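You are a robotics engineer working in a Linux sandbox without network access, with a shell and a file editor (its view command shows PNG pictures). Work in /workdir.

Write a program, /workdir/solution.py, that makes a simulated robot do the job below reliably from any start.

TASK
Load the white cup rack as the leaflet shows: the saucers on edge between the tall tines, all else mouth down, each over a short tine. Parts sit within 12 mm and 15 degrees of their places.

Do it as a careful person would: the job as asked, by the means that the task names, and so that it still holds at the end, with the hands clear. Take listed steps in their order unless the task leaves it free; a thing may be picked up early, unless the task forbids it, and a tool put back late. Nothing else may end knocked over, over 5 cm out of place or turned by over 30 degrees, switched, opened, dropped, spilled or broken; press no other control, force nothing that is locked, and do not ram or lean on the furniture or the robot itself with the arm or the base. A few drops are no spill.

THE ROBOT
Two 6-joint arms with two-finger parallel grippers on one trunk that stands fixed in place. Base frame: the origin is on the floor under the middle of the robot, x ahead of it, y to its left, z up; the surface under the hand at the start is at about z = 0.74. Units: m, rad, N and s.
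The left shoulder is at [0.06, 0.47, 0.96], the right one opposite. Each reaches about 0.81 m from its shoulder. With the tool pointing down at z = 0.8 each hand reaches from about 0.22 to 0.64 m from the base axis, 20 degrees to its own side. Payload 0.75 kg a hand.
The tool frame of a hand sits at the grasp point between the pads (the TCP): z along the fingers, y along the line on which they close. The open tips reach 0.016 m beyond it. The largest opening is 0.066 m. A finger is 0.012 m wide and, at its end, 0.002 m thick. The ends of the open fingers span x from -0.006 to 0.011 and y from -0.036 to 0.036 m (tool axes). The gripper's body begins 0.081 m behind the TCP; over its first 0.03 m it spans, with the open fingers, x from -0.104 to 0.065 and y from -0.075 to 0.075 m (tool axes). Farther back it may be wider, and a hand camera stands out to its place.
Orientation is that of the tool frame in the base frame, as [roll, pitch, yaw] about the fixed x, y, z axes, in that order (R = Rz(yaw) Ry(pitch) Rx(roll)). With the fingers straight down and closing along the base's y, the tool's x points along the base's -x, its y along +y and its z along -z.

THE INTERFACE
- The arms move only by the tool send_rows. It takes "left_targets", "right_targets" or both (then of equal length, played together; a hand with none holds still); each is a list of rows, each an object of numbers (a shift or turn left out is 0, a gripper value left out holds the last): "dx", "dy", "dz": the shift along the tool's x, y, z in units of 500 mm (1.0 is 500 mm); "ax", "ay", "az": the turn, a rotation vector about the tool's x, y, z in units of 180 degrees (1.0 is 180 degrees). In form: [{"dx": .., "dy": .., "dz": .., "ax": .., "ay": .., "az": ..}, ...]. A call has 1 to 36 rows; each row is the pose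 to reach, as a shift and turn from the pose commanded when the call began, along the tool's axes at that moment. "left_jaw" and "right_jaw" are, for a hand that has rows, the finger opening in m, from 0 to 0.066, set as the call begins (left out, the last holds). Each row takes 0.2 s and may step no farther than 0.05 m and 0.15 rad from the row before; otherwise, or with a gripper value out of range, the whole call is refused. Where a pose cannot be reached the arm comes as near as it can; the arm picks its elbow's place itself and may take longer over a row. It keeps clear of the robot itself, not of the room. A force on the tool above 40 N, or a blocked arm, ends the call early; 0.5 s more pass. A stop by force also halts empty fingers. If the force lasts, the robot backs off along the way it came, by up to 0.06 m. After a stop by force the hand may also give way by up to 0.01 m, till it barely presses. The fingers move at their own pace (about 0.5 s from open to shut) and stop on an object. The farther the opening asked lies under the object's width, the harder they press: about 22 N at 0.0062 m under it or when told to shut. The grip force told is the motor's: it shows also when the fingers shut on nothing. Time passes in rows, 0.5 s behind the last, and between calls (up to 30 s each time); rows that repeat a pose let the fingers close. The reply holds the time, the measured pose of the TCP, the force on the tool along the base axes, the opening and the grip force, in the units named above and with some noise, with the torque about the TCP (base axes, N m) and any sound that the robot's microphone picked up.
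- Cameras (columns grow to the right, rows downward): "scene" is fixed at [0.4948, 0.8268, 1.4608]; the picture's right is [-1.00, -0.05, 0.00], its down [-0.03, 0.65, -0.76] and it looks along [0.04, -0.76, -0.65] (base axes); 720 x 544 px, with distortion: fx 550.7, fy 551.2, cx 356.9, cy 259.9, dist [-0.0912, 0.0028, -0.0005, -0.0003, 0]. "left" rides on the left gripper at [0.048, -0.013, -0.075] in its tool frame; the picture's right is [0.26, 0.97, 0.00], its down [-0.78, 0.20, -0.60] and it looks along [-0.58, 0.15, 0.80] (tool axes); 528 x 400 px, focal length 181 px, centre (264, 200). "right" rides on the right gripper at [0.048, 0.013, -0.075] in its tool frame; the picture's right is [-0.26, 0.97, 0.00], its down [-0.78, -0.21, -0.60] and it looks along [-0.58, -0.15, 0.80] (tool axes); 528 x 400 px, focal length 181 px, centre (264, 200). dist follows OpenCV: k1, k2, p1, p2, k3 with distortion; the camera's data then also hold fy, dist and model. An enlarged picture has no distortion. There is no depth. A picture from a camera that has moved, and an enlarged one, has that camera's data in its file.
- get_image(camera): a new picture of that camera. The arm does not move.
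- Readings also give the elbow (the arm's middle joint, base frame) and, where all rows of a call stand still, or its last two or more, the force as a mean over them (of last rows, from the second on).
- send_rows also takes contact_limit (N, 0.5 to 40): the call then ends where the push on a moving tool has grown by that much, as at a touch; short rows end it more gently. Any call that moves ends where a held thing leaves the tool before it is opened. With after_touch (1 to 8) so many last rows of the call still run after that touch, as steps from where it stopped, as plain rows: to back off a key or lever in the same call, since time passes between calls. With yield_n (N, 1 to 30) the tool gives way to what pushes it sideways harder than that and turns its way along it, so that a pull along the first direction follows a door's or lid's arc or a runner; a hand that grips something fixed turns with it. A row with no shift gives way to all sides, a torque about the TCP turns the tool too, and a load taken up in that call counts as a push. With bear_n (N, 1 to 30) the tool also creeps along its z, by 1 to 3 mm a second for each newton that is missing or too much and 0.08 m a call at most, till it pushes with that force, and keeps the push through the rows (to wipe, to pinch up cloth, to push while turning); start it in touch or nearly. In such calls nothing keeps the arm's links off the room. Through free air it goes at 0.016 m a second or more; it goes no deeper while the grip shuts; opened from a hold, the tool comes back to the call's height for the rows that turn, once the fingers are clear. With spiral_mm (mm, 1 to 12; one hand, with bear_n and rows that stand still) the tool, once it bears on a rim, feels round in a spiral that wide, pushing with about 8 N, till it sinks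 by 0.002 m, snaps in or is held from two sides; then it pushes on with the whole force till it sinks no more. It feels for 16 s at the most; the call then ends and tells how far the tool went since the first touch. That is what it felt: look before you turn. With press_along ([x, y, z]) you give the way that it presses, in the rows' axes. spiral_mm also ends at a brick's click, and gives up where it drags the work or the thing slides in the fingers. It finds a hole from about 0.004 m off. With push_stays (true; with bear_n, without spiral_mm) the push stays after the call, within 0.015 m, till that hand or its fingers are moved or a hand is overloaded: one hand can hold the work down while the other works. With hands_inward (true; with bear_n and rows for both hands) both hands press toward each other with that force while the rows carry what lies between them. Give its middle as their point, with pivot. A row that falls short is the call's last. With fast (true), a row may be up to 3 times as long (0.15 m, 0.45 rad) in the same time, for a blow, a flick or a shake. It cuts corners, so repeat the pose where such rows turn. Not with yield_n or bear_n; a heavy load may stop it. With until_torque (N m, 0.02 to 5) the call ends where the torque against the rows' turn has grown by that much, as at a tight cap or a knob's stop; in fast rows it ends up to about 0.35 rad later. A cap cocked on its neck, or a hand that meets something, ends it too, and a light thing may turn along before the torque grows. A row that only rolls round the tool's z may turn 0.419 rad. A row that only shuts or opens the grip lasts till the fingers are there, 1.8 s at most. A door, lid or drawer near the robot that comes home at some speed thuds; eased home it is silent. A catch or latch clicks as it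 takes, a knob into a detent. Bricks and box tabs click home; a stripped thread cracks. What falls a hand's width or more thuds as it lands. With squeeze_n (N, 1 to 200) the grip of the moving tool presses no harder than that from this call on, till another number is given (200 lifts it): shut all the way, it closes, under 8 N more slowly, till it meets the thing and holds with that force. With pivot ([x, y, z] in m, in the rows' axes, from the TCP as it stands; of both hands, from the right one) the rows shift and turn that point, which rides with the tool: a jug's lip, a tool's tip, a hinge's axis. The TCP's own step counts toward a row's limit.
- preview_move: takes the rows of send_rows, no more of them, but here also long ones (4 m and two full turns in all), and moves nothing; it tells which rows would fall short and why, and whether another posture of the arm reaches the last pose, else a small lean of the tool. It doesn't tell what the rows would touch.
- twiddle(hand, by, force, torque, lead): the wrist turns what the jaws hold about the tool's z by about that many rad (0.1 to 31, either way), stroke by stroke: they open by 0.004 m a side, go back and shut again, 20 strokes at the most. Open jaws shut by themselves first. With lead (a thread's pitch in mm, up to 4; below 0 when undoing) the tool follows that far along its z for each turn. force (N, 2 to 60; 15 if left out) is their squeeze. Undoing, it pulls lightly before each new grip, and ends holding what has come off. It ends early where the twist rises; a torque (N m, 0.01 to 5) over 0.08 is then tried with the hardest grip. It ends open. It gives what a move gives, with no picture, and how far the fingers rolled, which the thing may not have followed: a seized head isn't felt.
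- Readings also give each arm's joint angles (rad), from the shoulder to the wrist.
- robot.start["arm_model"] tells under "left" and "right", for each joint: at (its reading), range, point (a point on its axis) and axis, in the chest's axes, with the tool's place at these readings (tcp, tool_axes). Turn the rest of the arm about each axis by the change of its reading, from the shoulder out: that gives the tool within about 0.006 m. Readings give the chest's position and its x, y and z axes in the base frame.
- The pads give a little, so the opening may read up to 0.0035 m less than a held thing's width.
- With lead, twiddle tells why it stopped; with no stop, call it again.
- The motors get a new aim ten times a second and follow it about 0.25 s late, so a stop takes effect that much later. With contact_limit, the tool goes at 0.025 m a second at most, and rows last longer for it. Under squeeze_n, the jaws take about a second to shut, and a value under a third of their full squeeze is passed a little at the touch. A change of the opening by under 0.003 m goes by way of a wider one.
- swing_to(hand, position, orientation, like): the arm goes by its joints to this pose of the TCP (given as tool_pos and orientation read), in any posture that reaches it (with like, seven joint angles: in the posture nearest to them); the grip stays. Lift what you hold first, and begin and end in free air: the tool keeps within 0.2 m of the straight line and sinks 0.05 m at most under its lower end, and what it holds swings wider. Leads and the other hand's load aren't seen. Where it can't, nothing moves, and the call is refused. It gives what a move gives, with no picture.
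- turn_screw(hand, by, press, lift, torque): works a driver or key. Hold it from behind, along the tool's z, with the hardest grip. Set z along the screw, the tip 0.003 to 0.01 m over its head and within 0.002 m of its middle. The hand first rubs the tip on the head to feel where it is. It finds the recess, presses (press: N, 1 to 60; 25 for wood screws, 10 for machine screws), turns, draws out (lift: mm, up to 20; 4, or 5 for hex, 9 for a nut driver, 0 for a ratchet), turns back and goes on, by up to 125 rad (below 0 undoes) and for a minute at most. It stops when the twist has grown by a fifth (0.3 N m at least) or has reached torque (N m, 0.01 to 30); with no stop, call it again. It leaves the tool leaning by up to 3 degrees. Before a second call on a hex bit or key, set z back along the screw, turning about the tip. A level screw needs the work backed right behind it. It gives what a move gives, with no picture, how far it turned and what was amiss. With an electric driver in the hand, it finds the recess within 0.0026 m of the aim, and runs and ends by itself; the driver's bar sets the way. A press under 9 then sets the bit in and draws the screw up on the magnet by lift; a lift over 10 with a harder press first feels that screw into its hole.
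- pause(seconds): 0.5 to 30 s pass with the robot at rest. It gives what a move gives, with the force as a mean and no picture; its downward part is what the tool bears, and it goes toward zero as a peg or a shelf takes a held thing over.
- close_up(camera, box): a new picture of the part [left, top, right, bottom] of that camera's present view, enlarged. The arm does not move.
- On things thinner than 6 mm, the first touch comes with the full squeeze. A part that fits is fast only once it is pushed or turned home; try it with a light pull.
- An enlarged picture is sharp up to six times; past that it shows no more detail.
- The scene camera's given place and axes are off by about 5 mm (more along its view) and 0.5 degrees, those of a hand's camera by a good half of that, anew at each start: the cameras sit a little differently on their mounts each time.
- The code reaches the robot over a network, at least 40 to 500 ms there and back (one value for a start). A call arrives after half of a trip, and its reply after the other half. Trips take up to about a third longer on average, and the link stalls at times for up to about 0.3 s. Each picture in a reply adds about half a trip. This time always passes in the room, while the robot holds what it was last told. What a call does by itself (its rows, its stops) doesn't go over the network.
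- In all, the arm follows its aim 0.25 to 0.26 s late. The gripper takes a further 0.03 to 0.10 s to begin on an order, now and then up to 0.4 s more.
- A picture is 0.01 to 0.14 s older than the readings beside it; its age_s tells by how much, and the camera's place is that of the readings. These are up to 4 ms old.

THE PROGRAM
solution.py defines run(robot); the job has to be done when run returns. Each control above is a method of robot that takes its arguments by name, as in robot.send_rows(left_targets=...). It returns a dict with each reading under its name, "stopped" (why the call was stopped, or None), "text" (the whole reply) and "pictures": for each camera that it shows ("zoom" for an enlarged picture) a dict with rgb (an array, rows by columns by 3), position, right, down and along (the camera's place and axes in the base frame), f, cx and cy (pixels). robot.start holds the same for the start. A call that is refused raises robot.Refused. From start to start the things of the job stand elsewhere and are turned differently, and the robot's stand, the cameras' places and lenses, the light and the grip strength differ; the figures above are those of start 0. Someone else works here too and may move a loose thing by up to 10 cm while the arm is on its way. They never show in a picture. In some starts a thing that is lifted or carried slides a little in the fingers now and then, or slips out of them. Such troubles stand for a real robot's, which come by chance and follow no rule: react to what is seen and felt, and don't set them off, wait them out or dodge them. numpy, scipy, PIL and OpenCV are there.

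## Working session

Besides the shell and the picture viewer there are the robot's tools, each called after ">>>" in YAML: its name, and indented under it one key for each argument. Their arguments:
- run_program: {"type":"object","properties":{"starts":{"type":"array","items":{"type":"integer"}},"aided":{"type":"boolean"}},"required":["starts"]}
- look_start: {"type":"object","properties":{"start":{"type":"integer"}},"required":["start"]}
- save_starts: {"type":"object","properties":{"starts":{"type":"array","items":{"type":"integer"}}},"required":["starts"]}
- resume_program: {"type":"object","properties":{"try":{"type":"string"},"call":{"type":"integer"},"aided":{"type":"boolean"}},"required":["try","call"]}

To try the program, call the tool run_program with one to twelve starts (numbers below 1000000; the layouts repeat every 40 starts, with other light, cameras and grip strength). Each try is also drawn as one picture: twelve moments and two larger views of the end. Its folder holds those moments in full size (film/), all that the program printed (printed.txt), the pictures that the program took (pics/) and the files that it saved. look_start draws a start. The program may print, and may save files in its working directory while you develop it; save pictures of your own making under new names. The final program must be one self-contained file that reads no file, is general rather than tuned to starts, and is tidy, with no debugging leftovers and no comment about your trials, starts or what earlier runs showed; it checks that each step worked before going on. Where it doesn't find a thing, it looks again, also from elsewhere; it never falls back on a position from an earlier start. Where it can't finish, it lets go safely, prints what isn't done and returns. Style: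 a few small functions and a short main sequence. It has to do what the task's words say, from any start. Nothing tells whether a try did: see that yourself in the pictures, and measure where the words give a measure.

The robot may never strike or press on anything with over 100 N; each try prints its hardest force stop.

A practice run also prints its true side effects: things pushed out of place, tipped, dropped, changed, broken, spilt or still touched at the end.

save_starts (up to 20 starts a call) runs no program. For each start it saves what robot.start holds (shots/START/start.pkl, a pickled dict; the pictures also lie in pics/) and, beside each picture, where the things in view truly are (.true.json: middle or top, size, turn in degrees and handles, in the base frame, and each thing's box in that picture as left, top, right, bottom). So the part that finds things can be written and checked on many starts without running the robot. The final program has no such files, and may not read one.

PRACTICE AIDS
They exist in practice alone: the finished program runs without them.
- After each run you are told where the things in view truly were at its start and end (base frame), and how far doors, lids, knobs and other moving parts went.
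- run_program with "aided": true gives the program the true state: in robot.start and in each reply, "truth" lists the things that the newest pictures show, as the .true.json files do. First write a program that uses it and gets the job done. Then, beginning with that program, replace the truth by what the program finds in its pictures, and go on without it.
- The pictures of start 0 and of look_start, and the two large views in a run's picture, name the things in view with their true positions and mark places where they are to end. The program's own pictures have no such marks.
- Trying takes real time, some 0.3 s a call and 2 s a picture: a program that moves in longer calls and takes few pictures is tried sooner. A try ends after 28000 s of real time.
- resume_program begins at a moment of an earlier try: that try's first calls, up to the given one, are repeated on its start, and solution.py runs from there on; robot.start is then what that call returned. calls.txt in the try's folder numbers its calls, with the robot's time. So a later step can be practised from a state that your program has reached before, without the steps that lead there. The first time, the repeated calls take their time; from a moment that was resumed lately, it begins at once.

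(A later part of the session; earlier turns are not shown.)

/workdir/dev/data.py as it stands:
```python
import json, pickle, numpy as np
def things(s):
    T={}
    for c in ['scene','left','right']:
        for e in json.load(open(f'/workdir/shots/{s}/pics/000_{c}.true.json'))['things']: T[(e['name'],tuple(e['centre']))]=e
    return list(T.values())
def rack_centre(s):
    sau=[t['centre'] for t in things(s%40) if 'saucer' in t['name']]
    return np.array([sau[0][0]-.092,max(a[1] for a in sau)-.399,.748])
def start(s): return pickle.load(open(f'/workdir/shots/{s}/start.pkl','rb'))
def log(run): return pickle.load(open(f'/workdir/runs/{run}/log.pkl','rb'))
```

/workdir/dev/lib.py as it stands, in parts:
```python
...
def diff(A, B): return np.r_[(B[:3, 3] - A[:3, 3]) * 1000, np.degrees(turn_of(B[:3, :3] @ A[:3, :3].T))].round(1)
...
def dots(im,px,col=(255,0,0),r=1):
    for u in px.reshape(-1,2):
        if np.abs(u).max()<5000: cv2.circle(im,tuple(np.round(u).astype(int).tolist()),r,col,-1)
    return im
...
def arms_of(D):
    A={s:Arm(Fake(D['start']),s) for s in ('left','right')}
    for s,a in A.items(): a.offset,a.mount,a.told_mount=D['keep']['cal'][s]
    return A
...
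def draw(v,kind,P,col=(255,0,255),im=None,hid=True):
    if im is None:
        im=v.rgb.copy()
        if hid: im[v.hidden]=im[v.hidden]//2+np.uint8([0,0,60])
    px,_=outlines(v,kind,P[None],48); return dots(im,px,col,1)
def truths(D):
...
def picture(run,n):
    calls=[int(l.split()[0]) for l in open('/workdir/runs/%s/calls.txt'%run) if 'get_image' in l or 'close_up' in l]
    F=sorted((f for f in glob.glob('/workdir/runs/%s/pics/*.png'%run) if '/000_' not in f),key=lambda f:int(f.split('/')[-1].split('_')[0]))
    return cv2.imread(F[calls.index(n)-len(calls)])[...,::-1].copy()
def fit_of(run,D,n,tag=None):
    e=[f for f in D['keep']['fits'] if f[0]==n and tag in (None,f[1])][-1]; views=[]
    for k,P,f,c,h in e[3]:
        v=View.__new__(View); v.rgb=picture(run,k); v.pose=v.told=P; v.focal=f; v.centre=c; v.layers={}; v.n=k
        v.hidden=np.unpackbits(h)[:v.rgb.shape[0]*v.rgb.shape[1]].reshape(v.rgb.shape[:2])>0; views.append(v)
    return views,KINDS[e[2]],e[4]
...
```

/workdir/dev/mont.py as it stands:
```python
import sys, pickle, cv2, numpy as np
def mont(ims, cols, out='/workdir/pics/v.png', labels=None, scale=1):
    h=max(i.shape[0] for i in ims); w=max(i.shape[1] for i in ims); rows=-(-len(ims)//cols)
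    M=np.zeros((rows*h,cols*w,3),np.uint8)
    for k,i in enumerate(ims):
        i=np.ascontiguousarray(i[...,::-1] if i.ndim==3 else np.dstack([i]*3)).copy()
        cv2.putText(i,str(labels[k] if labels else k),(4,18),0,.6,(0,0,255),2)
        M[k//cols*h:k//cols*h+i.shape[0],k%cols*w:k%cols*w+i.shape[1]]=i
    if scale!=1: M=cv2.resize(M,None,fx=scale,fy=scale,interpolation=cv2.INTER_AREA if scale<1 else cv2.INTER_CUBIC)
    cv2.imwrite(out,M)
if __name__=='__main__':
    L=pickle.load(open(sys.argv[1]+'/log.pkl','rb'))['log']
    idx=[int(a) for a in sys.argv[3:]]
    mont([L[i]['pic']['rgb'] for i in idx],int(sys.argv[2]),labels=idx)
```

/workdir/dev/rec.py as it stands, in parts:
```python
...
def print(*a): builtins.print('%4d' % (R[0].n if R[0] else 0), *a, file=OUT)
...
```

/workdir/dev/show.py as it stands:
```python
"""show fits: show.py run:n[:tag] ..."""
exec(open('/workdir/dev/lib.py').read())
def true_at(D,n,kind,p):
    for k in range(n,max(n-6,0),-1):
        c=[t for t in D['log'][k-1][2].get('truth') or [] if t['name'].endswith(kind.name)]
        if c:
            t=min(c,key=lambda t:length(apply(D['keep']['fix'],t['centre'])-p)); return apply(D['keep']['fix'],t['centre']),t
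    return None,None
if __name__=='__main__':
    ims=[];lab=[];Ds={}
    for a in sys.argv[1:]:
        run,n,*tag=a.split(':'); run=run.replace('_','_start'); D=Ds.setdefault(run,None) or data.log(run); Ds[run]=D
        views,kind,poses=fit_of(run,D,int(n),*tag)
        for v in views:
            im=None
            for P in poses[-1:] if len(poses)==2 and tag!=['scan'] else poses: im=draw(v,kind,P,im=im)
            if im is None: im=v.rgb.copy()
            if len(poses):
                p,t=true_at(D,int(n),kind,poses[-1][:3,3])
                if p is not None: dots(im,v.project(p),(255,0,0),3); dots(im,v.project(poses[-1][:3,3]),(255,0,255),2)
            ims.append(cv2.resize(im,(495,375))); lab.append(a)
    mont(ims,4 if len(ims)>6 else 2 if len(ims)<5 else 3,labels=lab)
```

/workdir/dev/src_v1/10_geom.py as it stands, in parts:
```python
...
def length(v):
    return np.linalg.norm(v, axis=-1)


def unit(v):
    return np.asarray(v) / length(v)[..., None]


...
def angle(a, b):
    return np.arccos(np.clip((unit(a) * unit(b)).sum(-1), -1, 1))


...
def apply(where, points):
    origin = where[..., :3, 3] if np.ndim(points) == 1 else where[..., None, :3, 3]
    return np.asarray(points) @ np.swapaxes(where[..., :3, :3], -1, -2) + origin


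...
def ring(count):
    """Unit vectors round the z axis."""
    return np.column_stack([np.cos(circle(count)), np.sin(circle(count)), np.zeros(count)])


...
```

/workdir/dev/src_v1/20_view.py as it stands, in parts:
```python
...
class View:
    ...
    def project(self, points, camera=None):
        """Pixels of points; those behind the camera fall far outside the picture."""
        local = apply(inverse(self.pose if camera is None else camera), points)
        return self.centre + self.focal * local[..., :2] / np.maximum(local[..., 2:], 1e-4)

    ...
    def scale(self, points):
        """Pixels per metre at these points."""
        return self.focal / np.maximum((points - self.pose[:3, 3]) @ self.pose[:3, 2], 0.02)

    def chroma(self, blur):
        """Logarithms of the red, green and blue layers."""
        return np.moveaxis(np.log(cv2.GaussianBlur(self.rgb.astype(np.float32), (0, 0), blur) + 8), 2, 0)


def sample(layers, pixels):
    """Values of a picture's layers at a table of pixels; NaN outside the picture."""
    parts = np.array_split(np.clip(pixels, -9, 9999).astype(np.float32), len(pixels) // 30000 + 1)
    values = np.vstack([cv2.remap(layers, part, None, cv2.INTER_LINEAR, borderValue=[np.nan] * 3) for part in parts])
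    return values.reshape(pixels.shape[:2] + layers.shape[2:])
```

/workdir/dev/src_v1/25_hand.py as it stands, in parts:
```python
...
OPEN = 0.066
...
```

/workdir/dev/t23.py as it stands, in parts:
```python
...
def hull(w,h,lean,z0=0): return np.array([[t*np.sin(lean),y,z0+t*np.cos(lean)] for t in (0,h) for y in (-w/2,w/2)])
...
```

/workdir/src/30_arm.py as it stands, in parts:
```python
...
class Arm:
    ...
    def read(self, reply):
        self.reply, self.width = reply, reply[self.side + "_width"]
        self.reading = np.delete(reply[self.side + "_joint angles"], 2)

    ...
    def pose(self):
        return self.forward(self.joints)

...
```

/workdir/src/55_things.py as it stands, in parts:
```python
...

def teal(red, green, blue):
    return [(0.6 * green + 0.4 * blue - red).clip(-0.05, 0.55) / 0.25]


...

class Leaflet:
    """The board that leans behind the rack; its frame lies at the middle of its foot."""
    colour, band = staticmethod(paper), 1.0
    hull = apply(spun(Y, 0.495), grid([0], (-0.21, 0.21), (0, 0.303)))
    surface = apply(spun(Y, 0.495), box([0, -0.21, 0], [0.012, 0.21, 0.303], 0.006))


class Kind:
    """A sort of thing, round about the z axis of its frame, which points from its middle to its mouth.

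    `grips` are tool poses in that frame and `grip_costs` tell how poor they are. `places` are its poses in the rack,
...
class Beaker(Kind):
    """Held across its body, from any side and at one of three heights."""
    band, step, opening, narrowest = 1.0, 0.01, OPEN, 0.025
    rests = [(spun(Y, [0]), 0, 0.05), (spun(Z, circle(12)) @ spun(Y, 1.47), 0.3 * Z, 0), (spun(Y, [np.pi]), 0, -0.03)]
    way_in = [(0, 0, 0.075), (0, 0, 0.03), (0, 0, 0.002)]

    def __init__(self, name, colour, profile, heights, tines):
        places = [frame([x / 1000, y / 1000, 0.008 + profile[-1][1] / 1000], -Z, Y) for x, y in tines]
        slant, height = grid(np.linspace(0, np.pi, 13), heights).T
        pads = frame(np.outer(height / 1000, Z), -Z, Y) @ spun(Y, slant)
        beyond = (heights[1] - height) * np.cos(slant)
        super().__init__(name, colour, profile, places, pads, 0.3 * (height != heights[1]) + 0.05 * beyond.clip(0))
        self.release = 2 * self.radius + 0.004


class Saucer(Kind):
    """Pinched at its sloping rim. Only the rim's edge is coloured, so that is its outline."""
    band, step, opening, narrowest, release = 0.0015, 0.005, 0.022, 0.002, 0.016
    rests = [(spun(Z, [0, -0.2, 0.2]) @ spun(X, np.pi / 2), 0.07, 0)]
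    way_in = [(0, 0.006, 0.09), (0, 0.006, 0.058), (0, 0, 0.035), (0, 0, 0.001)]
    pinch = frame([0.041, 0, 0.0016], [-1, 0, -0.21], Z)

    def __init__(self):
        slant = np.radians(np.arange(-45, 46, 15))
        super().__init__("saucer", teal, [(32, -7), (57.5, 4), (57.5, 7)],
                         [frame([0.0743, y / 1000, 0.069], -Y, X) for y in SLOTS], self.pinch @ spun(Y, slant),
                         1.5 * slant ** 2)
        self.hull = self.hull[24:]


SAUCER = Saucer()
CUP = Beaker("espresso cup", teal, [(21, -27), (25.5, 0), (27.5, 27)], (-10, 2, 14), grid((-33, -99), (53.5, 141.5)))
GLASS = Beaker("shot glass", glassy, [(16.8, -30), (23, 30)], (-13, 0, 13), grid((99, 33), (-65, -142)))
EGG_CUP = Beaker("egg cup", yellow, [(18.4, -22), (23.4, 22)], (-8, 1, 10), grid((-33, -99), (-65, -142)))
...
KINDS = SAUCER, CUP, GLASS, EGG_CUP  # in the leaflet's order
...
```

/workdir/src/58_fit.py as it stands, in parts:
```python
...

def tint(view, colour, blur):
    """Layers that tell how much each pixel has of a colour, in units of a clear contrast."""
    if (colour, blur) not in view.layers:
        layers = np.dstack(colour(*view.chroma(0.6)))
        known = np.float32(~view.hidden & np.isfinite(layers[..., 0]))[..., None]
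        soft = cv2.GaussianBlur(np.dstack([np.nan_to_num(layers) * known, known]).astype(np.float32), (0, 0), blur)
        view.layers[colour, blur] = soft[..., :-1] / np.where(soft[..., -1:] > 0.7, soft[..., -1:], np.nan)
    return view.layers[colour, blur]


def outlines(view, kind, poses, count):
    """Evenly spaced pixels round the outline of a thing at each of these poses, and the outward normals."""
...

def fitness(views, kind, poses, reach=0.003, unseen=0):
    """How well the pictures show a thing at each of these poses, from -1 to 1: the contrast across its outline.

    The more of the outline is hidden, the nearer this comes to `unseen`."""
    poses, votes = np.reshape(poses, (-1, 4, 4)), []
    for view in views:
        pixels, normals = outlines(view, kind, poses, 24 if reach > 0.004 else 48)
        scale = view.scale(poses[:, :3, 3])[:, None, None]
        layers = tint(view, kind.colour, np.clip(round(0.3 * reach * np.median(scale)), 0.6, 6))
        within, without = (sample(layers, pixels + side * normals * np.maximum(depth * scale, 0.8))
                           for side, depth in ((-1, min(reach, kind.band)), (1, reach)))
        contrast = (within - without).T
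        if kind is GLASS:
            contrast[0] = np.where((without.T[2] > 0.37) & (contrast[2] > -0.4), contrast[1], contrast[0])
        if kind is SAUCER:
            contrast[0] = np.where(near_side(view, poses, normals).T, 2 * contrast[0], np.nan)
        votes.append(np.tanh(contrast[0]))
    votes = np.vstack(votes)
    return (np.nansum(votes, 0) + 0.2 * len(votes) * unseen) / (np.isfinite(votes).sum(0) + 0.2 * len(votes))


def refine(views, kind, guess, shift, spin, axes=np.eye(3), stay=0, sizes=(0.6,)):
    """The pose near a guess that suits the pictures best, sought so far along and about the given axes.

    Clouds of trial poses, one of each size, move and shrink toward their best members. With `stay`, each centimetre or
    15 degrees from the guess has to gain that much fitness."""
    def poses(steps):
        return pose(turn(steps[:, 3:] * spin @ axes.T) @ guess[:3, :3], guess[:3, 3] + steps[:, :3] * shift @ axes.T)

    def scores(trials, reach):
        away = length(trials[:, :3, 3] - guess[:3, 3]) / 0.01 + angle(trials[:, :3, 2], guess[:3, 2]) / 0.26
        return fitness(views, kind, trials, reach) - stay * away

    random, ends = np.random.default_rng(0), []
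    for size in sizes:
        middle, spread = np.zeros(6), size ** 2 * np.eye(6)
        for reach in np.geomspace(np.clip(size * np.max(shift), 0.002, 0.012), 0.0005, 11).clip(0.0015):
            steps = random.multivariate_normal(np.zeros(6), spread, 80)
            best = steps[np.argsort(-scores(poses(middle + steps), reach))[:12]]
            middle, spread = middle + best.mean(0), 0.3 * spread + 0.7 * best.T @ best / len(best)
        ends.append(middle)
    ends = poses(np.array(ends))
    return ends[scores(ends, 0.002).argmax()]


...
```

```bash
cd /workdir; export OMP_NUM_THREADS=1 OPENBLAS_NUM_THREADS=1; for s in 0 1 2 5 7 14 24 33; do echo -n "$s: "; awk '/==== load/{k=($0~/saucer/)} k&&/ check /{printf "%s%s ",$1,substr($3,1,1)}' runs/016_start$s/out.txt; echo; done; cat > dev/t54.py <<'E'
exec(open('/workdir/dev/lib.py').read())
for s in (0,1,2,5,7,14,24,33):
    D=data.log('016_start%d'%s); print(s,{(tuple(t['centre']),t['yaw']) for n,k,o in D['log'] for t in o.get('truth') or [] if t['name']=='cup rack'})
E
python3 dev/t54.py; grep -h "check.* slant" runs/016_start{2,14,7,0}/out.txt | sed 's/  */ /g' | cut -c1-170
```

```text
0: 79l 115l 149l 181l 
1: 80l 110l 142l 173l 
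2: 78l 93r 127l 139r 148r 181l 194r 211r 226r 241r 
5: 77l 111l 144l 176l 
7: 79l 91r 121l 128l 143l 164l 
14: 81l 95r 131l 144r 183l 195r 214r 
24: 86l 100r 186l 224l 
33: 78l 87l 146l 175l 206l 
0 set()
1 set()
2 {((0.528, -0.1, 0.793), -90.0)}
5 set()
7 set()
14 set()
24 {((0.578, 0.0, 0.793), -90.0)}
33 set()
 78 check left w 4.4 moved [-2.6 -1.4 0.3 1.1 2.1 -0.3] r41 z0.9 slant 14 lean -12 fit 0.60 true-est [-0.5 -0.8 1. ](tool) tilt true 98 est 99 yaw -39
 93 check right w 4.3 moved [-2.1 -0.9 1.8 -0.2 6.8 0.5] r40 z0.8 slant 13 lean -12 fit 0.32 true-est [ 2. -0.6 1.3](tool) tilt true 91 est 90 yaw -1
 127 check left w 3.7 moved [ 0.8 -1.9 2.4 3.6 8.2 -1.4] r42 z2.8 slant 3 lean -15 fit 0.62 true-est [ 1. -2.5 9.2](tool) tilt true 96 est 97 yaw -51
 139 check right w 4.1 moved [ -7.1 -0.8 -0.3 -0.2 -13.8 1.3] r39 z0.0 slant 7 lean -13 fit 0.38 true-est [-1.7 0.3 0.3](tool) tilt true 93 est 93 yaw -6
 148 check right w 4.1 moved [-2.4 0.4 -1.9 -0.5 0.1 -0.2] r37 z-0.3 slant 3 lean -12 fit 0.30 true-est [-1.6 0.4 0.3](tool) tilt true 91 est 91 yaw -2
 181 check left w 4.2 moved [-3. -2.5 2.6 2. -0.1 0.7] r41 z0.7 slant 9 lean -11 fit 0.61 true-est [ 0.2 -1. -2.4](tool) tilt true 99 est 101 yaw -13
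 194 check right w 3.8 moved [-1.8 -2.1 -7.1 0.4 -6.6 -0.5] r34 z-2.1 slant 34 lean -14 fit 0.34 true-est [4.2 2.5 5.3](tool) tilt true 92 est 90 yaw 2
 211 check right w 4.2 moved [ 3.9 -3.7 6.3 -0.9 -18.2 -3.4] r42 z-3.8 slant 33 lean -15 fit 0.48 true-est [-1.7 5.4 0.8](tool) tilt true 90 est 88 yaw 2
 226 check right w 3.9 moved [ 2.4 0.4 -0.6 -0.2 1. 0.5] r43 z-3.7 slant 36 lean -14 fit 0.33 true-est [-2.3 5.8 0.9](tool) tilt true 91 est 91 yaw 4
 241 check right w 4.1 moved [ 0.1 0.2 0.2 -0.1 2.7 0.3] r43 z-3.4 slant 36 lean -14 fit 0.34 true-est [-2.3 5.6 0.2](tool) tilt true 90 est 90 yaw 4
 81 check left w 4.2 moved [-2.1 -3.1 -1.3 0.4 4.7 1.6] r39 z-1.5 slant 2 lean -12 fit 0.61 true-est [ 0.6 -1.1 3.4](tool) tilt true 101 est 102 yaw -39
 95 check right w 4.1 moved [-6.1 0.1 0.4 -0.2 -1. 0.5] r40 z1.3 slant 7 lean -12 fit 0.34 true-est [-2.2 0.2 -2. ](tool) tilt true 91 est 91 yaw -4
 131 check left w 4.3 moved [ -2.5 -3.5 0.9 1.8 -12.3 -2. ] r43 z-0.1 slant 15 lean -13 fit 0.61 true-est [ 0.9 -1.1 0.3](tool) tilt true 98 est 99 yaw -24
 144 check right w 4.5 moved [ 1.1 -2.1 4.9 -0. 1.6 0.3] r46 z0.7 slant 16 lean -13 fit 0.40 true-est [-1.8 -0.5 -1.2](tool) tilt true 89 est 90 yaw -2
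 183 check left w 4.2 moved [-2.2 -3.2 -0.1 1.2 -3.2 2.6] r37 z-1.0 slant 3 lean -13 fit 0.60 true-est [ 0.6 -0.8 2.5](tool) tilt true 100 est 101 yaw -17
 195 check right w 4.4 moved [ 0.1 -0.5 -3.4 0.8 -6.1 0.1] r37 z0.7 slant 32 lean -13 fit 0.38 true-est [-3.4 1. 6. ](tool) tilt true 90 est 90 yaw -2
 214 check right w 4.2 moved [-0.2 -4.1 4.3 1.4 10.4 3.9] r42 z-2.4 slant 28 lean -14 fit 0.34 true-est [-2.6 0.2 0.4](tool) tilt true 86 est 85 yaw -2
 79 check left w 4.3 moved [-4. -0.6 -0. 0.5 -1.1 -0.9] r41 z1.2 slant 3 lean -12 fit 0.61 true-est [ 0.2 -0.7 -0.5](tool) tilt true 88 est 88 yaw -68
 91 check right w 4.3 moved [ -3. 0.4 -2.7 0.4 -15.3 -2.3] r37 z1.5 slant 5 lean -14 fit 0.33 true-est [1.2 1.1 2.5](tool) tilt true 91 est 90 yaw -1
 121 check left w 5.7 moved [-13.9 1. -13.7 1.1 27.8 -2.2] r23 z-8.7 slant 32 lean -1 fit 0.37 true-est [12.3 4.1 6.4](tool) tilt true 47 est 67 yaw -95
 128 check left w 5.7 moved [ 11.3 -6. 6.3 -0.5 -15.4 -0.2] r36 z-5.6 slant 43 lean -8 fit 0.38 true-est [ 1.5 11.1 1. ](tool) tilt true 95 est 84 yaw -9
 143 check left w 5.7 moved [ -1.3 0.6 -1.9 -0.2 -15.8 -0.7] r34 z-3.8 slant 42 lean -15 fit 0.35 true-est [ 0.8 12.7 1.8](tool) tilt true 100 est 85 yaw 9
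 164 check left w 5.7 moved [-5.5 -2.5 -4.1 0.4 8.7 2.4] r29 z-10.8 slant 40 lean -11 fit 0.26 true-est [ 8.2 13. 7.7](tool) tilt true 132 est 116 yaw 5
 79 check left w 4.3 moved [ 0.8 -0.3 2.9 0.1 7.9 -2.1] r45 z2.6 slant 33 lean -9 fit 0.62 true-est [-2.3 -2.9 -2.6](tool) tilt true 88 est 86 yaw -4
 115 check left w 4.1 moved [ 0. -1.5 2.2 -0.2 -0.5 -1.7] r44 z1.0 slant 31 lean -10 fit 0.63 true-est [-1.7 -1.2 -1.8](tool) tilt true 88 est 88 yaw -6
 149 check left w 4.2 moved [ 0.8 0.4 1.5 -1.3 3.3 -3.1] r41 z1.9 slant 16 lean -10 fit 0.62 true-est [-0.5 -3.5 -2.6](tool) tilt true 88 est 88 yaw -6
 181 check left w 4.5 moved [ 2.6 -1.5 3. 0.9 14.2 -1.1] r45 z1.6 slant 21 lean -11 fit 0.65 true-est [-1.2 -1.5 -1.8](tool) tilt true 88 est 88 yaw -8
```

```bash
cd /workdir; export OMP_NUM_THREADS=1 OPENBLAS_NUM_THREADS=1; python3 dev/show.py 016_2:127 016_2:211 016_14:195 016_7:121 016_0:149 016_2:93
```

```text
(no output)
```

View /workdir/pics/v.png

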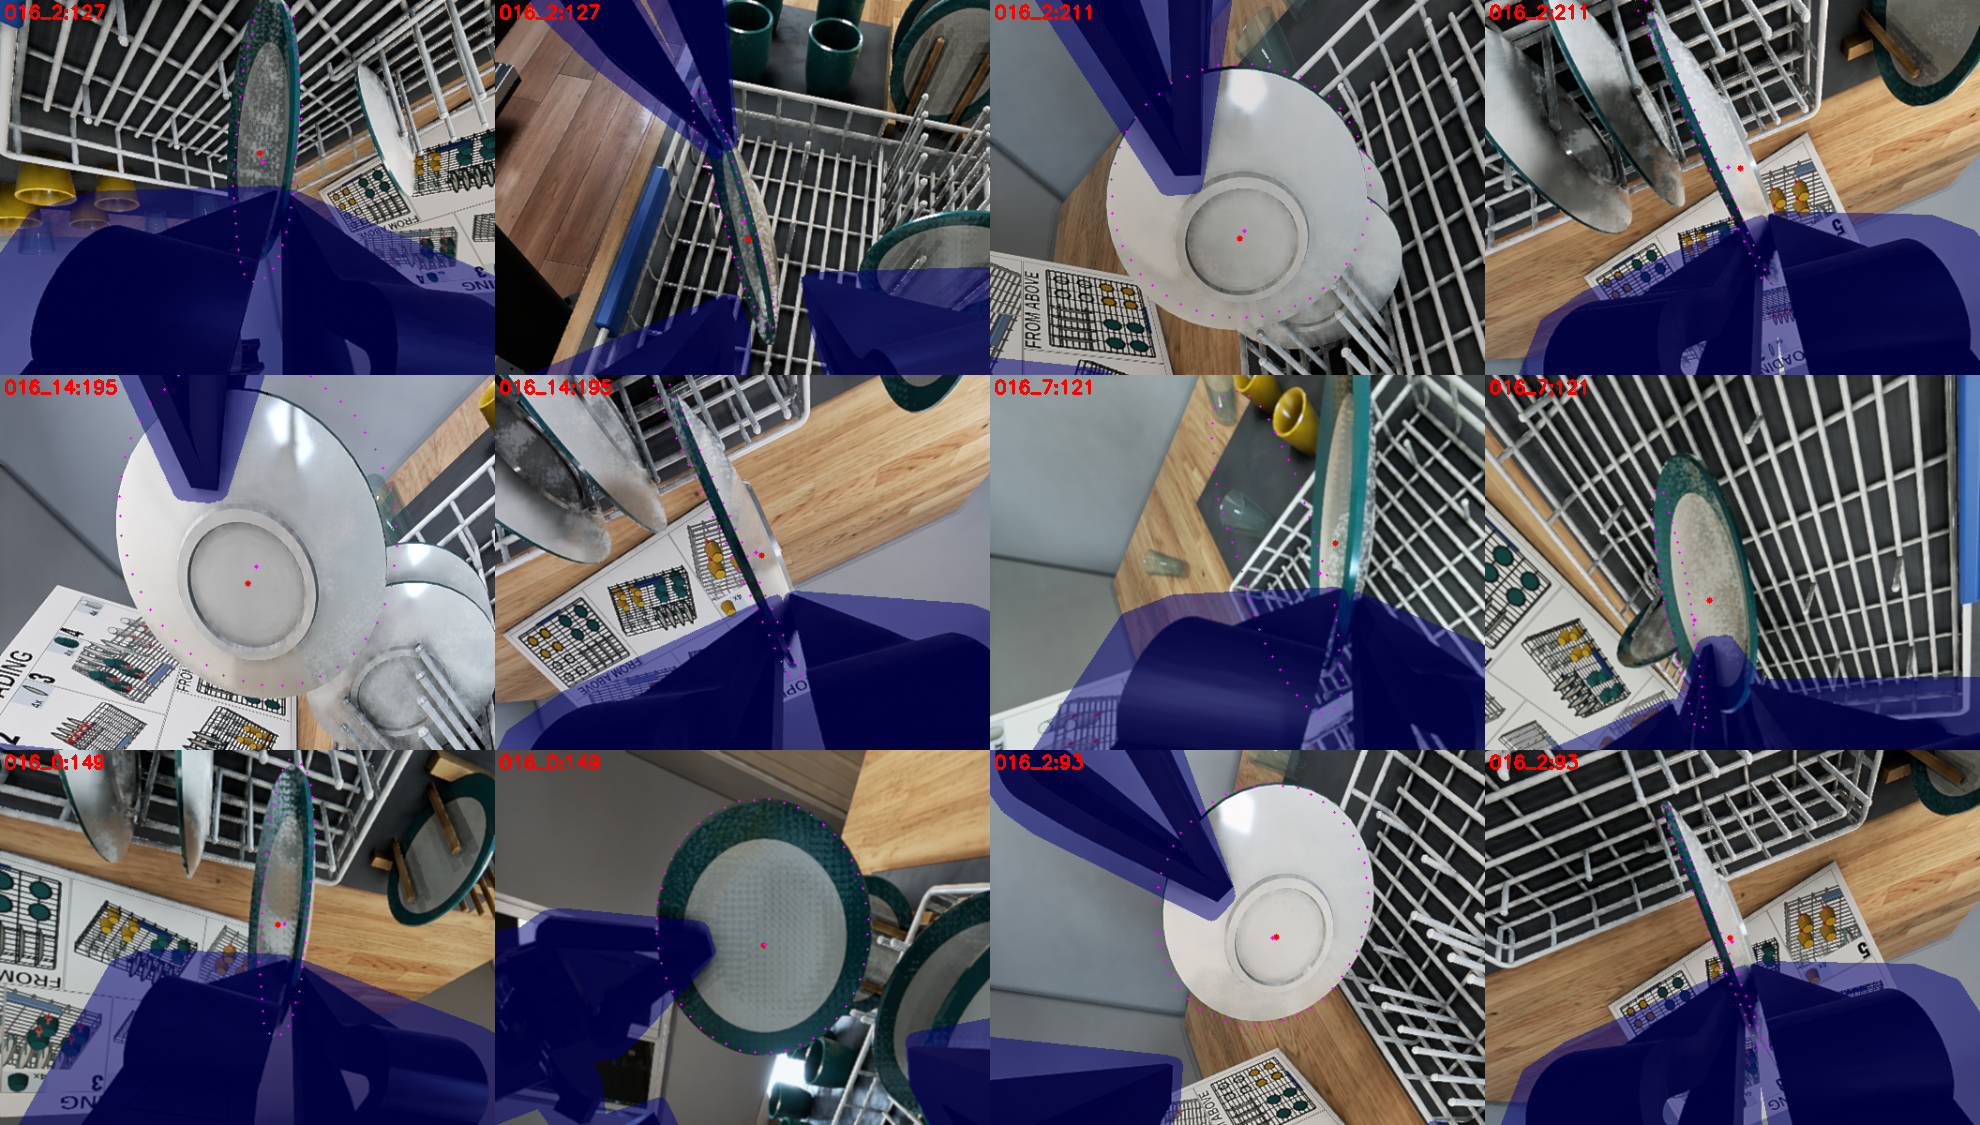

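```bash
cd /workdir; export OMP_NUM_THREADS=1 OPENBLAS_NUM_THREADS=1; mkdir -p bak; cp -r src bak/src_016; python3 - <<'E'
import re
p='src/58_fit.py'; s=open(p).read()
a=s.index('def tint'); b=s.index('def refine')
new='''def fitness(views, kind, poses, reach=0.003, unseen=0):
    """How well the pictures show a thing at each of these poses, from -1 to 1: the contrast across its outlines.

    The more of them is hidden, the nearer this comes to `unseen`."""
    votes = np.tanh(np.hstack([kind.votes(view, np.reshape(poses, (-1, 4, 4)), reach) for view in views]))
    doubt = 0.2 * len(views) * samples(reach)
    return (np.nansum(votes, 1) + doubt * unseen) / (np.isfinite(votes).sum(1) + doubt)


'''
open(p,'w').write(s[:a]+new+s[b:])
open('src/52_outline.py','w').write('''
# ---------------------------------------------------------------- colours and outlines

def teal(red, green, blue):
    return [(0.6 * green + 0.4 * blue - red).clip(-0.05, 0.55) / 0.25]


def yellow(red, green, blue):
    return [(0.3 * red + 0.7 * green - blue).clip(0.3, 1.4) / 0.4]


def white(red, green, blue):
    return [np.minimum(red, blue) / 0.3]


def glassy(red, green, blue):
    """The glass's faint tint as it shows on grey and on wood, and how much like wood a pixel is."""
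    on_grey = green - 0.6 * red - 0.4 * blue
    gaudy = cv2.dilate(np.uint8(on_grey > 0.22), np.ones((7, 7))) > 0
    return np.where(gaudy, np.nan, [on_grey / 0.03, (0.5 * green + 0.25 * blue - red) / 0.08, red - blue])


def paper(red, green, blue):
    return [cv2.morphologyEx(blue, cv2.MORPH_CLOSE, np.ones((5, 5))) / 0.3]


def tint(view, colour, blur):
    """Layers that tell how much each pixel has of a colour, in units of a clear contrast."""
    if (colour, blur) not in view.layers:
        layers = np.dstack(colour(*view.chroma(0.6)))
        known = np.float32(~view.hidden & np.isfinite(layers[..., 0]))[..., None]
        soft = cv2.GaussianBlur(np.dstack([np.nan_to_num(layers) * known, known]).astype(np.float32), (0, 0), blur)
        view.layers[colour, blur] = soft[..., :-1] / np.where(soft[..., -1:] > 0.7, soft[..., -1:], np.nan)
    return view.layers[colour, blur]


def samples(reach):
    return 24 if reach > 0.004 else 48


class Outline:
    """Evenly spaced pixels round a convex body at each of some poses, and the outward normals there."""

    def __init__(self, view, hull, poses, reach):
        self.view, self.reach, self.scale = view, reach, view.scale(poses[:, :3, 3])[:, None, None]
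        count, pixels = samples(reach), view.project(apply(poses, hull)).astype(np.float32)
        outmost = (np.float32(ring(count * 2 // 3)[:, :2]) @ pixels.swapaxes(1, 2)).argmax(2)
        corners = np.take_along_axis(pixels, np.c_[outmost, outmost[:, 0]][..., None], 1)
        way = np.cumsum(length(np.diff(corners, axis=1, prepend=corners[:, :1])) + 1e-3, 1, float)
        rows = 2 * np.arange(len(poses))[:, None]
        points = np.interp(rows + np.arange(count) / count, (rows + way / way[:, -1:]).flat, (corners @ [1, 1j]).flat)
        normals = np.exp(1j * np.angle(np.roll(points, -1, 1) - np.roll(points, 1, 1))) * -1j
        self.pixels, self.normals = (np.stack([each.real, each.imag], -1) for each in (points, normals))

    def beside(self, colour, by):
        """A colour's layers so many metres outside the outline; inside it, if that is below 0."""
        layers = tint(self.view, colour, np.clip(round(0.3 * self.reach * np.median(self.scale)), 0.6, 6))
        values = sample(layers, self.pixels + np.sign(by) * self.normals * np.maximum(abs(by) * self.scale, 0.8))
        return np.moveaxis(values, 2, 0)

    def contrast(self, colour, inside=1, outside=1):
        """How much more of a colour there is inside than outside, looking no farther than so many metres."""
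        return (self.beside(colour, -min(self.reach, inside)) - self.beside(colour, min(self.reach, outside)))[0]

    def faces(self, directions):
        """Which of its bits face this way in the picture."""
        return (self.normals * directions[:, None]).sum(2) > 0
''')
p='src/55_things.py'; s=open(p).read()
a=s.index('def teal'); b=s.index('class Leaflet')
s=s[:a]+s[b:]
s=s.replace('''    colour, band = staticmethod(paper), 1.0
''','')
s=s.replace('''[0.012, 0.21, 0.303], 0.006))
''','''[0.012, 0.21, 0.303], 0.006))

    @staticmethod
    def votes(view, poses, reach):
        return Outline(view, Leaflet.hull, poses, reach).contrast(paper)
''')
s=s.replace('''    band, step, opening, narrowest = 1.0, 0.01, OPEN, 0.025''','''    step, opening, narrowest = 0.01, OPEN, 0.025''')
s=s.replace('''        self.release = 2 * self.radius + 0.004
''','''        self.release = 2 * self.radius + 0.004

    def votes(self, view, poses, reach):
        return Outline(view, self.hull, poses, reach).contrast(self.colour)


class Glass(Beaker):
    def votes(self, view, poses, reach):
        outline = Outline(view, self.hull, poses, reach)
        inside, outside = outline.beside(glassy, -reach), outline.beside(glassy, reach)
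        on_grey, on_wood, woodier = inside - outside
        return np.where((outside[2] > 0.37) & (woodier > -0.4), on_wood, on_grey)
''')
s=s.replace('''    """Pinched at its sloping rim. Only the rim's edge is coloured, so that is its outline."""
    band, step, opening, narrowest, release = 0.0015, 0.005, 0.022, 0.002, 0.016''','''    """Pinched at its sloping rim. It is white but for the rim's edge and a band round its well."""
    step, opening, narrowest, release = 0.005, 0.022, 0.002, 0.016
    well = ring(24) * 0.046 + 0.0046 * Z''')
s=s.replace('''        self.hull = self.hull[24:]
''','''
    def votes(self, view, poses, reach):
        middle, axis = poses[:, :3, 3], poses[:, :3, 2]
        sight = unit(view.pose[:3, 3] - middle - 0.007 * axis)
        front = (sight * axis).sum(1, keepdims=True)
        near = view.project(middle + 0.1 * (sight - front * axis)) - view.project(middle)
        rim, whole, well = (Outline(view, hull, poses, reach) for hull in (self.hull[24:], self.hull, self.well))
        return np.hstack([np.where(rim.faces(near) | (front > 0.1), 2 * rim.contrast(teal, inside=0.0015), np.nan),
                          np.where(whole.faces(near) | (front > 0), np.nan, whole.contrast(white)),
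                          np.where(front > 0.25, -well.contrast(teal, outside=0.003), np.nan)])
''')
s=s.replace('GLASS = Beaker(','GLASS = Glass(')
open(p,'w').write(s)
p='dev/lib.py'; s=open(p).read()
s=s.replace("px,_=outlines(v,kind,P[None],48); return dots(im,px,col,1)","dots(im,Outline(v,kind.hull[24:] if kind is SAUCER else kind.hull,P[None],.002).pixels,col,1)\n    if kind is SAUCER: dots(im,v.project(apply(P,kind.well)),(255,255,0),1)\n    return im")
s+='''
def true_at(D,n,kind,p):
    for k in range(n,max(n-6,0),-1):
        c=[t for t in D['log'][k-1][2].get('truth') or [] if t['name'].endswith(kind.name)]
        if c:
            t=min(c,key=lambda t:length(apply(D['keep']['fix'],t['centre'])-p)); return apply(D['keep']['fix'],t['centre']),t
    return None,None
def cases(runs,kinds,tags):
    """logged fits: (label, D, n, views, kind, poses, arms at that time)"""
    for r in sorted(sum((glob.glob('/workdir/runs/%s'%(a if 'start' in a else a+'_start*')) for a in runs),[])):
        run=r.split('/')[-1]; D=data.log(run); A=arms_of(D)
        for f in D['keep']['fits']:
            if f[1] in tags and KINDS[f[2]] in kinds:
                o=next(D['log'][k][2] for k in range(f[0]-1,0,-1) if 'left_width' in D['log'][k][2])
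                for a in A.values(): a.read(o)
                views,kind,poses=fit_of(run,D,f[0],f[1]); yield '%s:%d'%(run.replace('start',''),f[0]),D,f[0],views,kind,poses,A
'''
open(p,'w').write(s)
E
cat > dev/t55.py <<'E'
"""in-hand fits offline: t55.py kind runs..."""
exec(open('/workdir/dev/lib.py').read())
import time
K=KINDS[int(sys.argv[1])]; E=[]; ims=[]; lab=[]; t0=time.process_time()
for label,D,n,views,kind,(guess,old),A in cases(sys.argv[2:],[K],['check']):
    h=min((a for a in A.values() if a.width<.06 and not (K is SAUCER and a.width>.012)),key=lambda a:length(a.pose[:3,3]-guess[:3,3]),default=None)
    if h is None: continue
    T=h.pose
    P=refine(views,kind,guess,[0.012,0.003,0.012],[0.05,0.3,0.05],T[:3,:3],0.03,(0.25,0.6,1.2))
    p,t=true_at(D,n,kind,P[:3,3])
    if p is None: continue
    e=1000*(p-P[:3,3])@T[:3,:3]; eo=1000*(p-old[:3,3])@T[:3,:3]; dt=t['tilt']-np.degrees(angle(P[:3,2],Z)); f=fitness(views,kind,P)[0]
    E.append(np.r_[e,dt,f,length(e),length(eo)])
    if length(e)>4.5 or abs(dt)>6:
        print(label,h.side,'w%.1f'%(1000*h.width),'new',e.round(1),'old',eo.round(1),'tilt %.0f fit %.2f'%(dt,f))
        for v in views: im=draw(v,kind,P); dots(im,v.project(p),(255,0,0),3); dots(im,v.project(P[:3,3]),(255,0,255),2); ims.append(cv2.resize(im,(495,375))); lab.append(label)
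E=np.array(E); print(len(E),'med',np.median(E,0).round(2),'p90',np.percentile(abs(E),90,axis=0).round(1),'fit p5 %.2f'%np.percentile(E[:,4],5),'cpu %.1f'%((time.process_time()-t0)/len(E)))
if ims: mont(ims[:12],4,labels=lab)
E
python3 dev/t55.py 0 016
```

```text
016_1:110 left w4.2 new [-0.1 -4.3 -2.2] old [-0.3 -1.7 -1.2] tilt -4 fit 0.81
016_14:214 right w4.2 new [-0.5 -4.9  3.3] old [-2.6  0.2  0.4] tilt 1 fit 0.33
016_2:181 left w4.2 new [-1.3  1.  -5.8] old [ 0.2 -1.  -2.4] tilt 0 fit 0.70
016_2:194 right w3.8 new [ 3.4  2.5 -1.6] old [4.2 2.5 5.3] tilt -1 fit 0.48
016_2:226 right w3.8 new [ 3.9  7.8 -5.3] old [-2.3  5.8  0.9] tilt 2 fit 0.42
016_2:241 right w4.1 new [ 1.   4.  -3.4] old [-2.3  5.6  0.2] tilt -2 fit 0.45
016_5:77 left w4.3 new [-2.3 -4.9 -2.4] old [-2.3 -2.1 -2. ] tilt -1 fit 0.80
016_5:111 left w4.3 new [-1.8 -4.  -3.5] old [-1.8  0.  -1.3] tilt -1 fit 0.80
016_7:121 left w5.7 new [13.   5.9  8.2] old [12.3  4.1  6.4] tilt -18 fit 0.34
016_7:128 left w5.7 new [-7.5 -8.3 -5.1] old [ 1.5 11.   1. ] tilt 10 fit 0.40
016_7:143 left w5.7 new [ 1.9 10.8 -1.6] old [ 0.8 12.7  1.8] tilt -1 fit 0.29
016_7:164 left w5.7 new [ 8.1 10.1 10.5] old [ 8.2 12.9  7.8] tilt 17 fit 0.28
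44 med [-0.35 -0.51 -1.28  0.03  0.7   2.2   2.81] p90 [3.1 5.6 4.6 3.2 0.8 8.9 8.9] fit p5 0.33 cpu 1.3
```

View /workdir/pics/v.png

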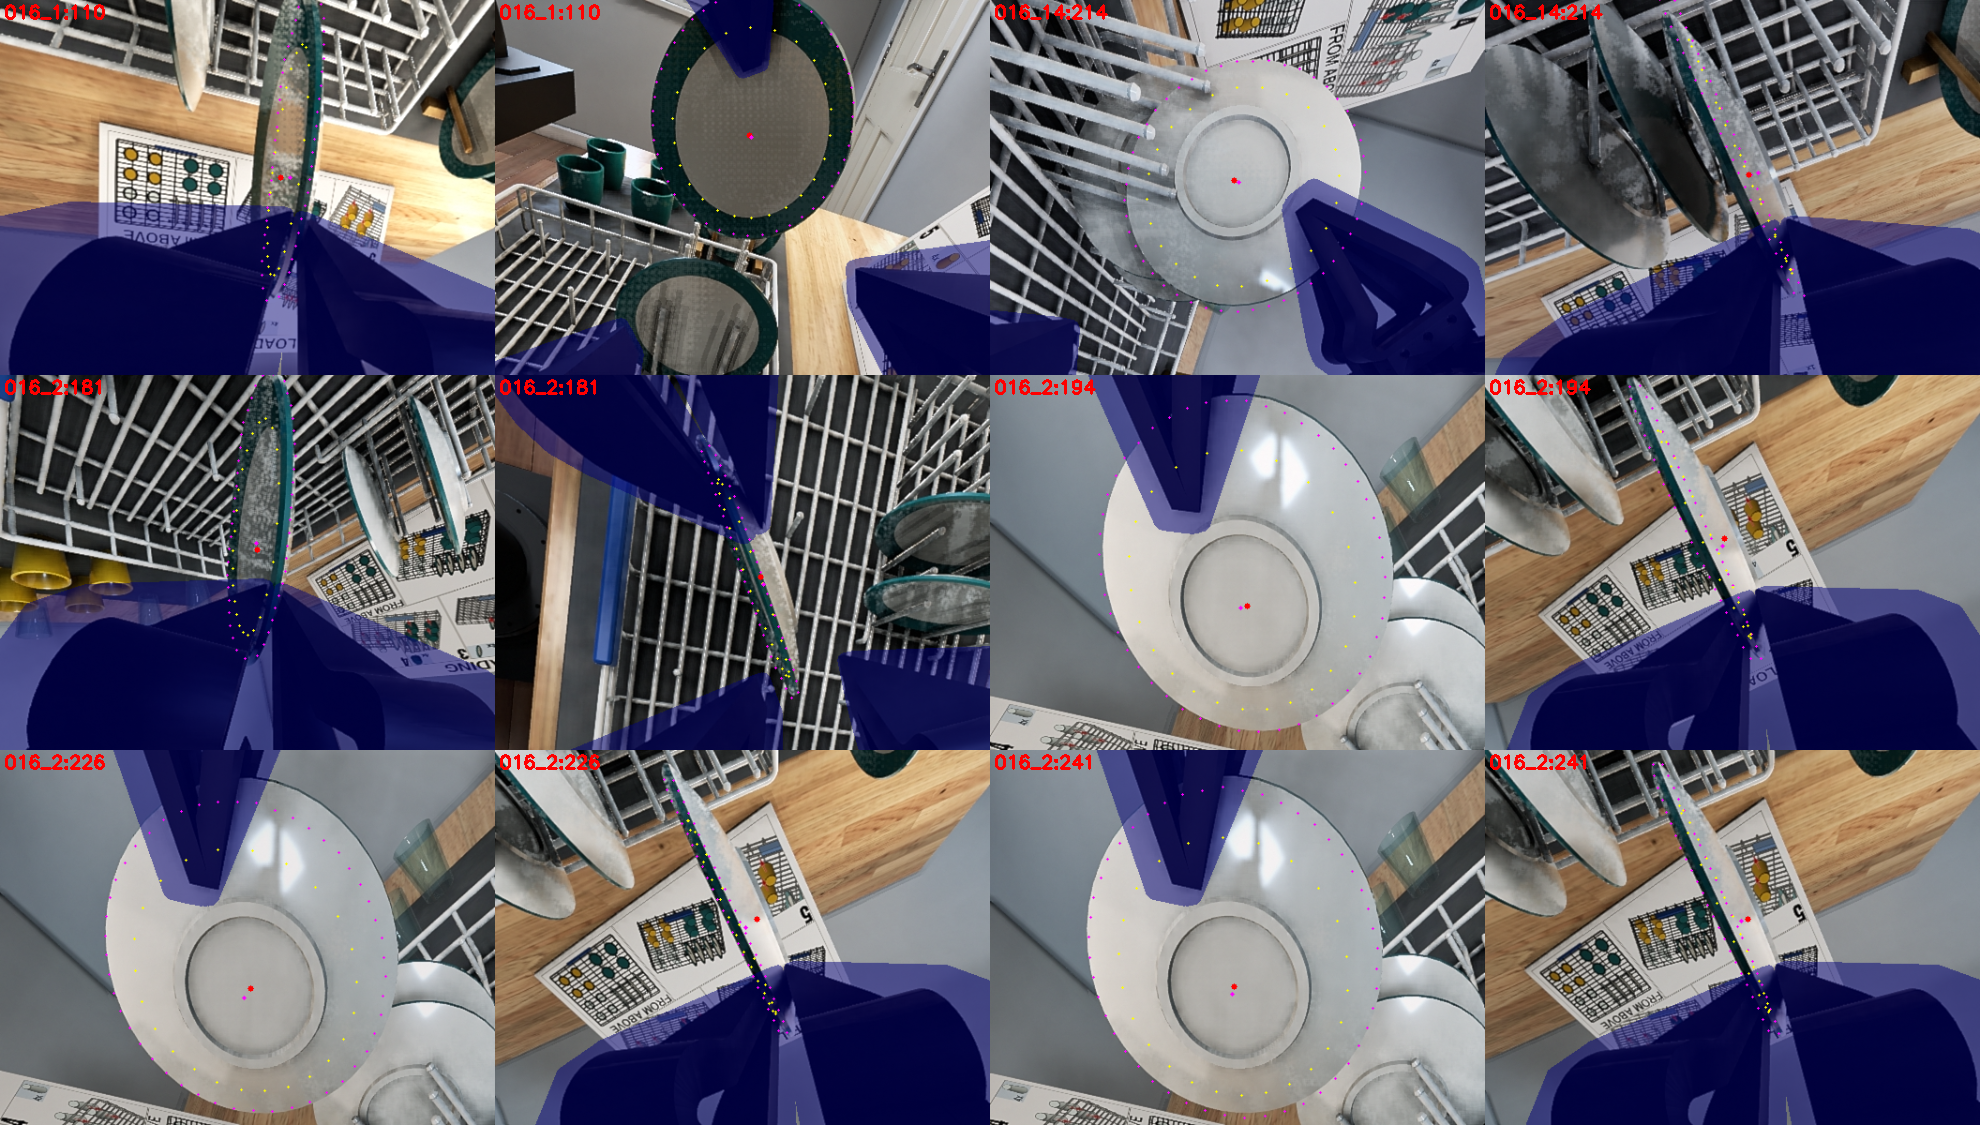

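```bash
cd /workdir; export OMP_NUM_THREADS=1 OPENBLAS_NUM_THREADS=1; cat > dev/t56.py <<'E'
exec(open('/workdir/dev/lib.py').read())
def edges(red,green,blue):
    s=sum((cv2.Sobel(l,cv2.CV_32F,1,0)+1j*cv2.Sobel(l,cv2.CV_32F,0,1))**2 for l in (red,green,blue))/192
    s=s/(np.abs(s)+float(sys.argv[1])**2)
    return [s.real,s.imag]
ims=[];lab=[]
for a in sys.argv[2:]:
    run,n,i=a.split(':'); run=run.replace('_','_start'); D=data.log(run); views,kind,poses=fit_of(run,D,int(n)); v=views[int(i)]
    c,s=edges(*v.chroma(0.9)); m=np.hypot(c,s); h=(np.arctan2(s,c)%(2*np.pi))/2/np.pi*180
    ims+=[cv2.resize(v.rgb,(495,375)),cv2.resize(cv2.cvtColor(np.uint8(np.dstack([h,0*h+200,255*m])),cv2.COLOR_HSV2RGB),(495,375))]; lab+=[a,'']
    print(v.rgb.shape,v.focal,v.scale(poses[-1][:3,3]))
mont(ims,4,labels=lab)
E
grep -n "check\|refined" runs/016_start5/out.txt | awk '$2>600&&$2<700' | cut -c1-150;  python3 dev/t56.py 0.015 016_2:226:0 016_2:226:1 016_1:110:0 016_1:469:0 016_1:469:1 016_5:661:0
```

```text
149: 609   refined [ 5.   1.5  0.   0.   0.  -4. ] fit 0.68 true-est [-4.2 -0.9  0.6] tilt true 0 est 0 yaw 159
150: 613   refined [-1.3 -0.4  0.   0.   0.  -8.5] fit 0.65 true-est [-2.9 -0.5  0.6] tilt true 0 est 0 yaw 159
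154: 622   check right w 39.1 moved [ 3.6 -5.3 -2.6 -1.2 -1.4 -0.8] phi 29 h -1 off 6.6 fit 0.56 true-est [0.8 3.5 1.5](tool) tilt true 87 est 87 yaw 
158: 634   check left w 36.9 moved [-4.5 -0.3  1.7  0.5 -1.4  0.5] phi 137 h -11 off 2.5 fit 0.66 true-est [-2.8  0.4 -0.3](tool) tilt true 179 est 17
159: 647   refined [-0.7 -1.9 -2.7  1.  -1.1 -4.4] fit 0.67 true-est [-0.3  0.9  2.7] tilt true 180 est 179 yaw 117
162: 656   refined [-1.2 -0.8  0.   0.  -0.   1.8] fit 0.54 true-est [ 0.4  3.5 -2. ] tilt true 84 est 84 yaw 18
167: 667   check right w 37.3 moved [-9.   2.   5.7  4.8 -8.9  3.2] phi 36 h 10 off 9.1 fit 0.55 true-est [ 7.4 -1.1 -3.9](tool) tilt true 165 est 35 
171: 681   check left w 38.8 moved [-3.3 -1.6 18.5  1.3  0.6 -0.4] phi 74 h -5 off 15.9 fit 0.49 true-est [ 2.9  0.9 -8. ](tool) tilt true 100 est 84 
175: 694   check right w 44.6 moved [  0.2  -7.1  -2.1  15.3 -15.7   6.3] phi 166 h -12 off 6.5 fit 0.61 true-est [-1.4  0.9 10.9](tool) tilt true 12 
(400, 528, 3) 545.7 2653.163221635777
(400, 528, 3) 258.2 2263.403712684521
(400, 528, 3) 258.2 2303.558688278339
(400, 528, 3) 498.9 3412.8232843717833
(400, 528, 3) 360.7 4368.301125495389Traceback (most recent call last):
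  File "/workdir/dev/t56.py", line 8, in <module>
    run,n,i=a.split(':'); run=run.replace('_','_start'); D=data.log(run); views,kind,poses=fit_of(run,D,int(n)); v=views[int(i)]
                                                                                           ~~~~~~^^^^^^^^^^^^^^
  File "<string>", line 50, in fit_of
IndexError: list index out of range
```

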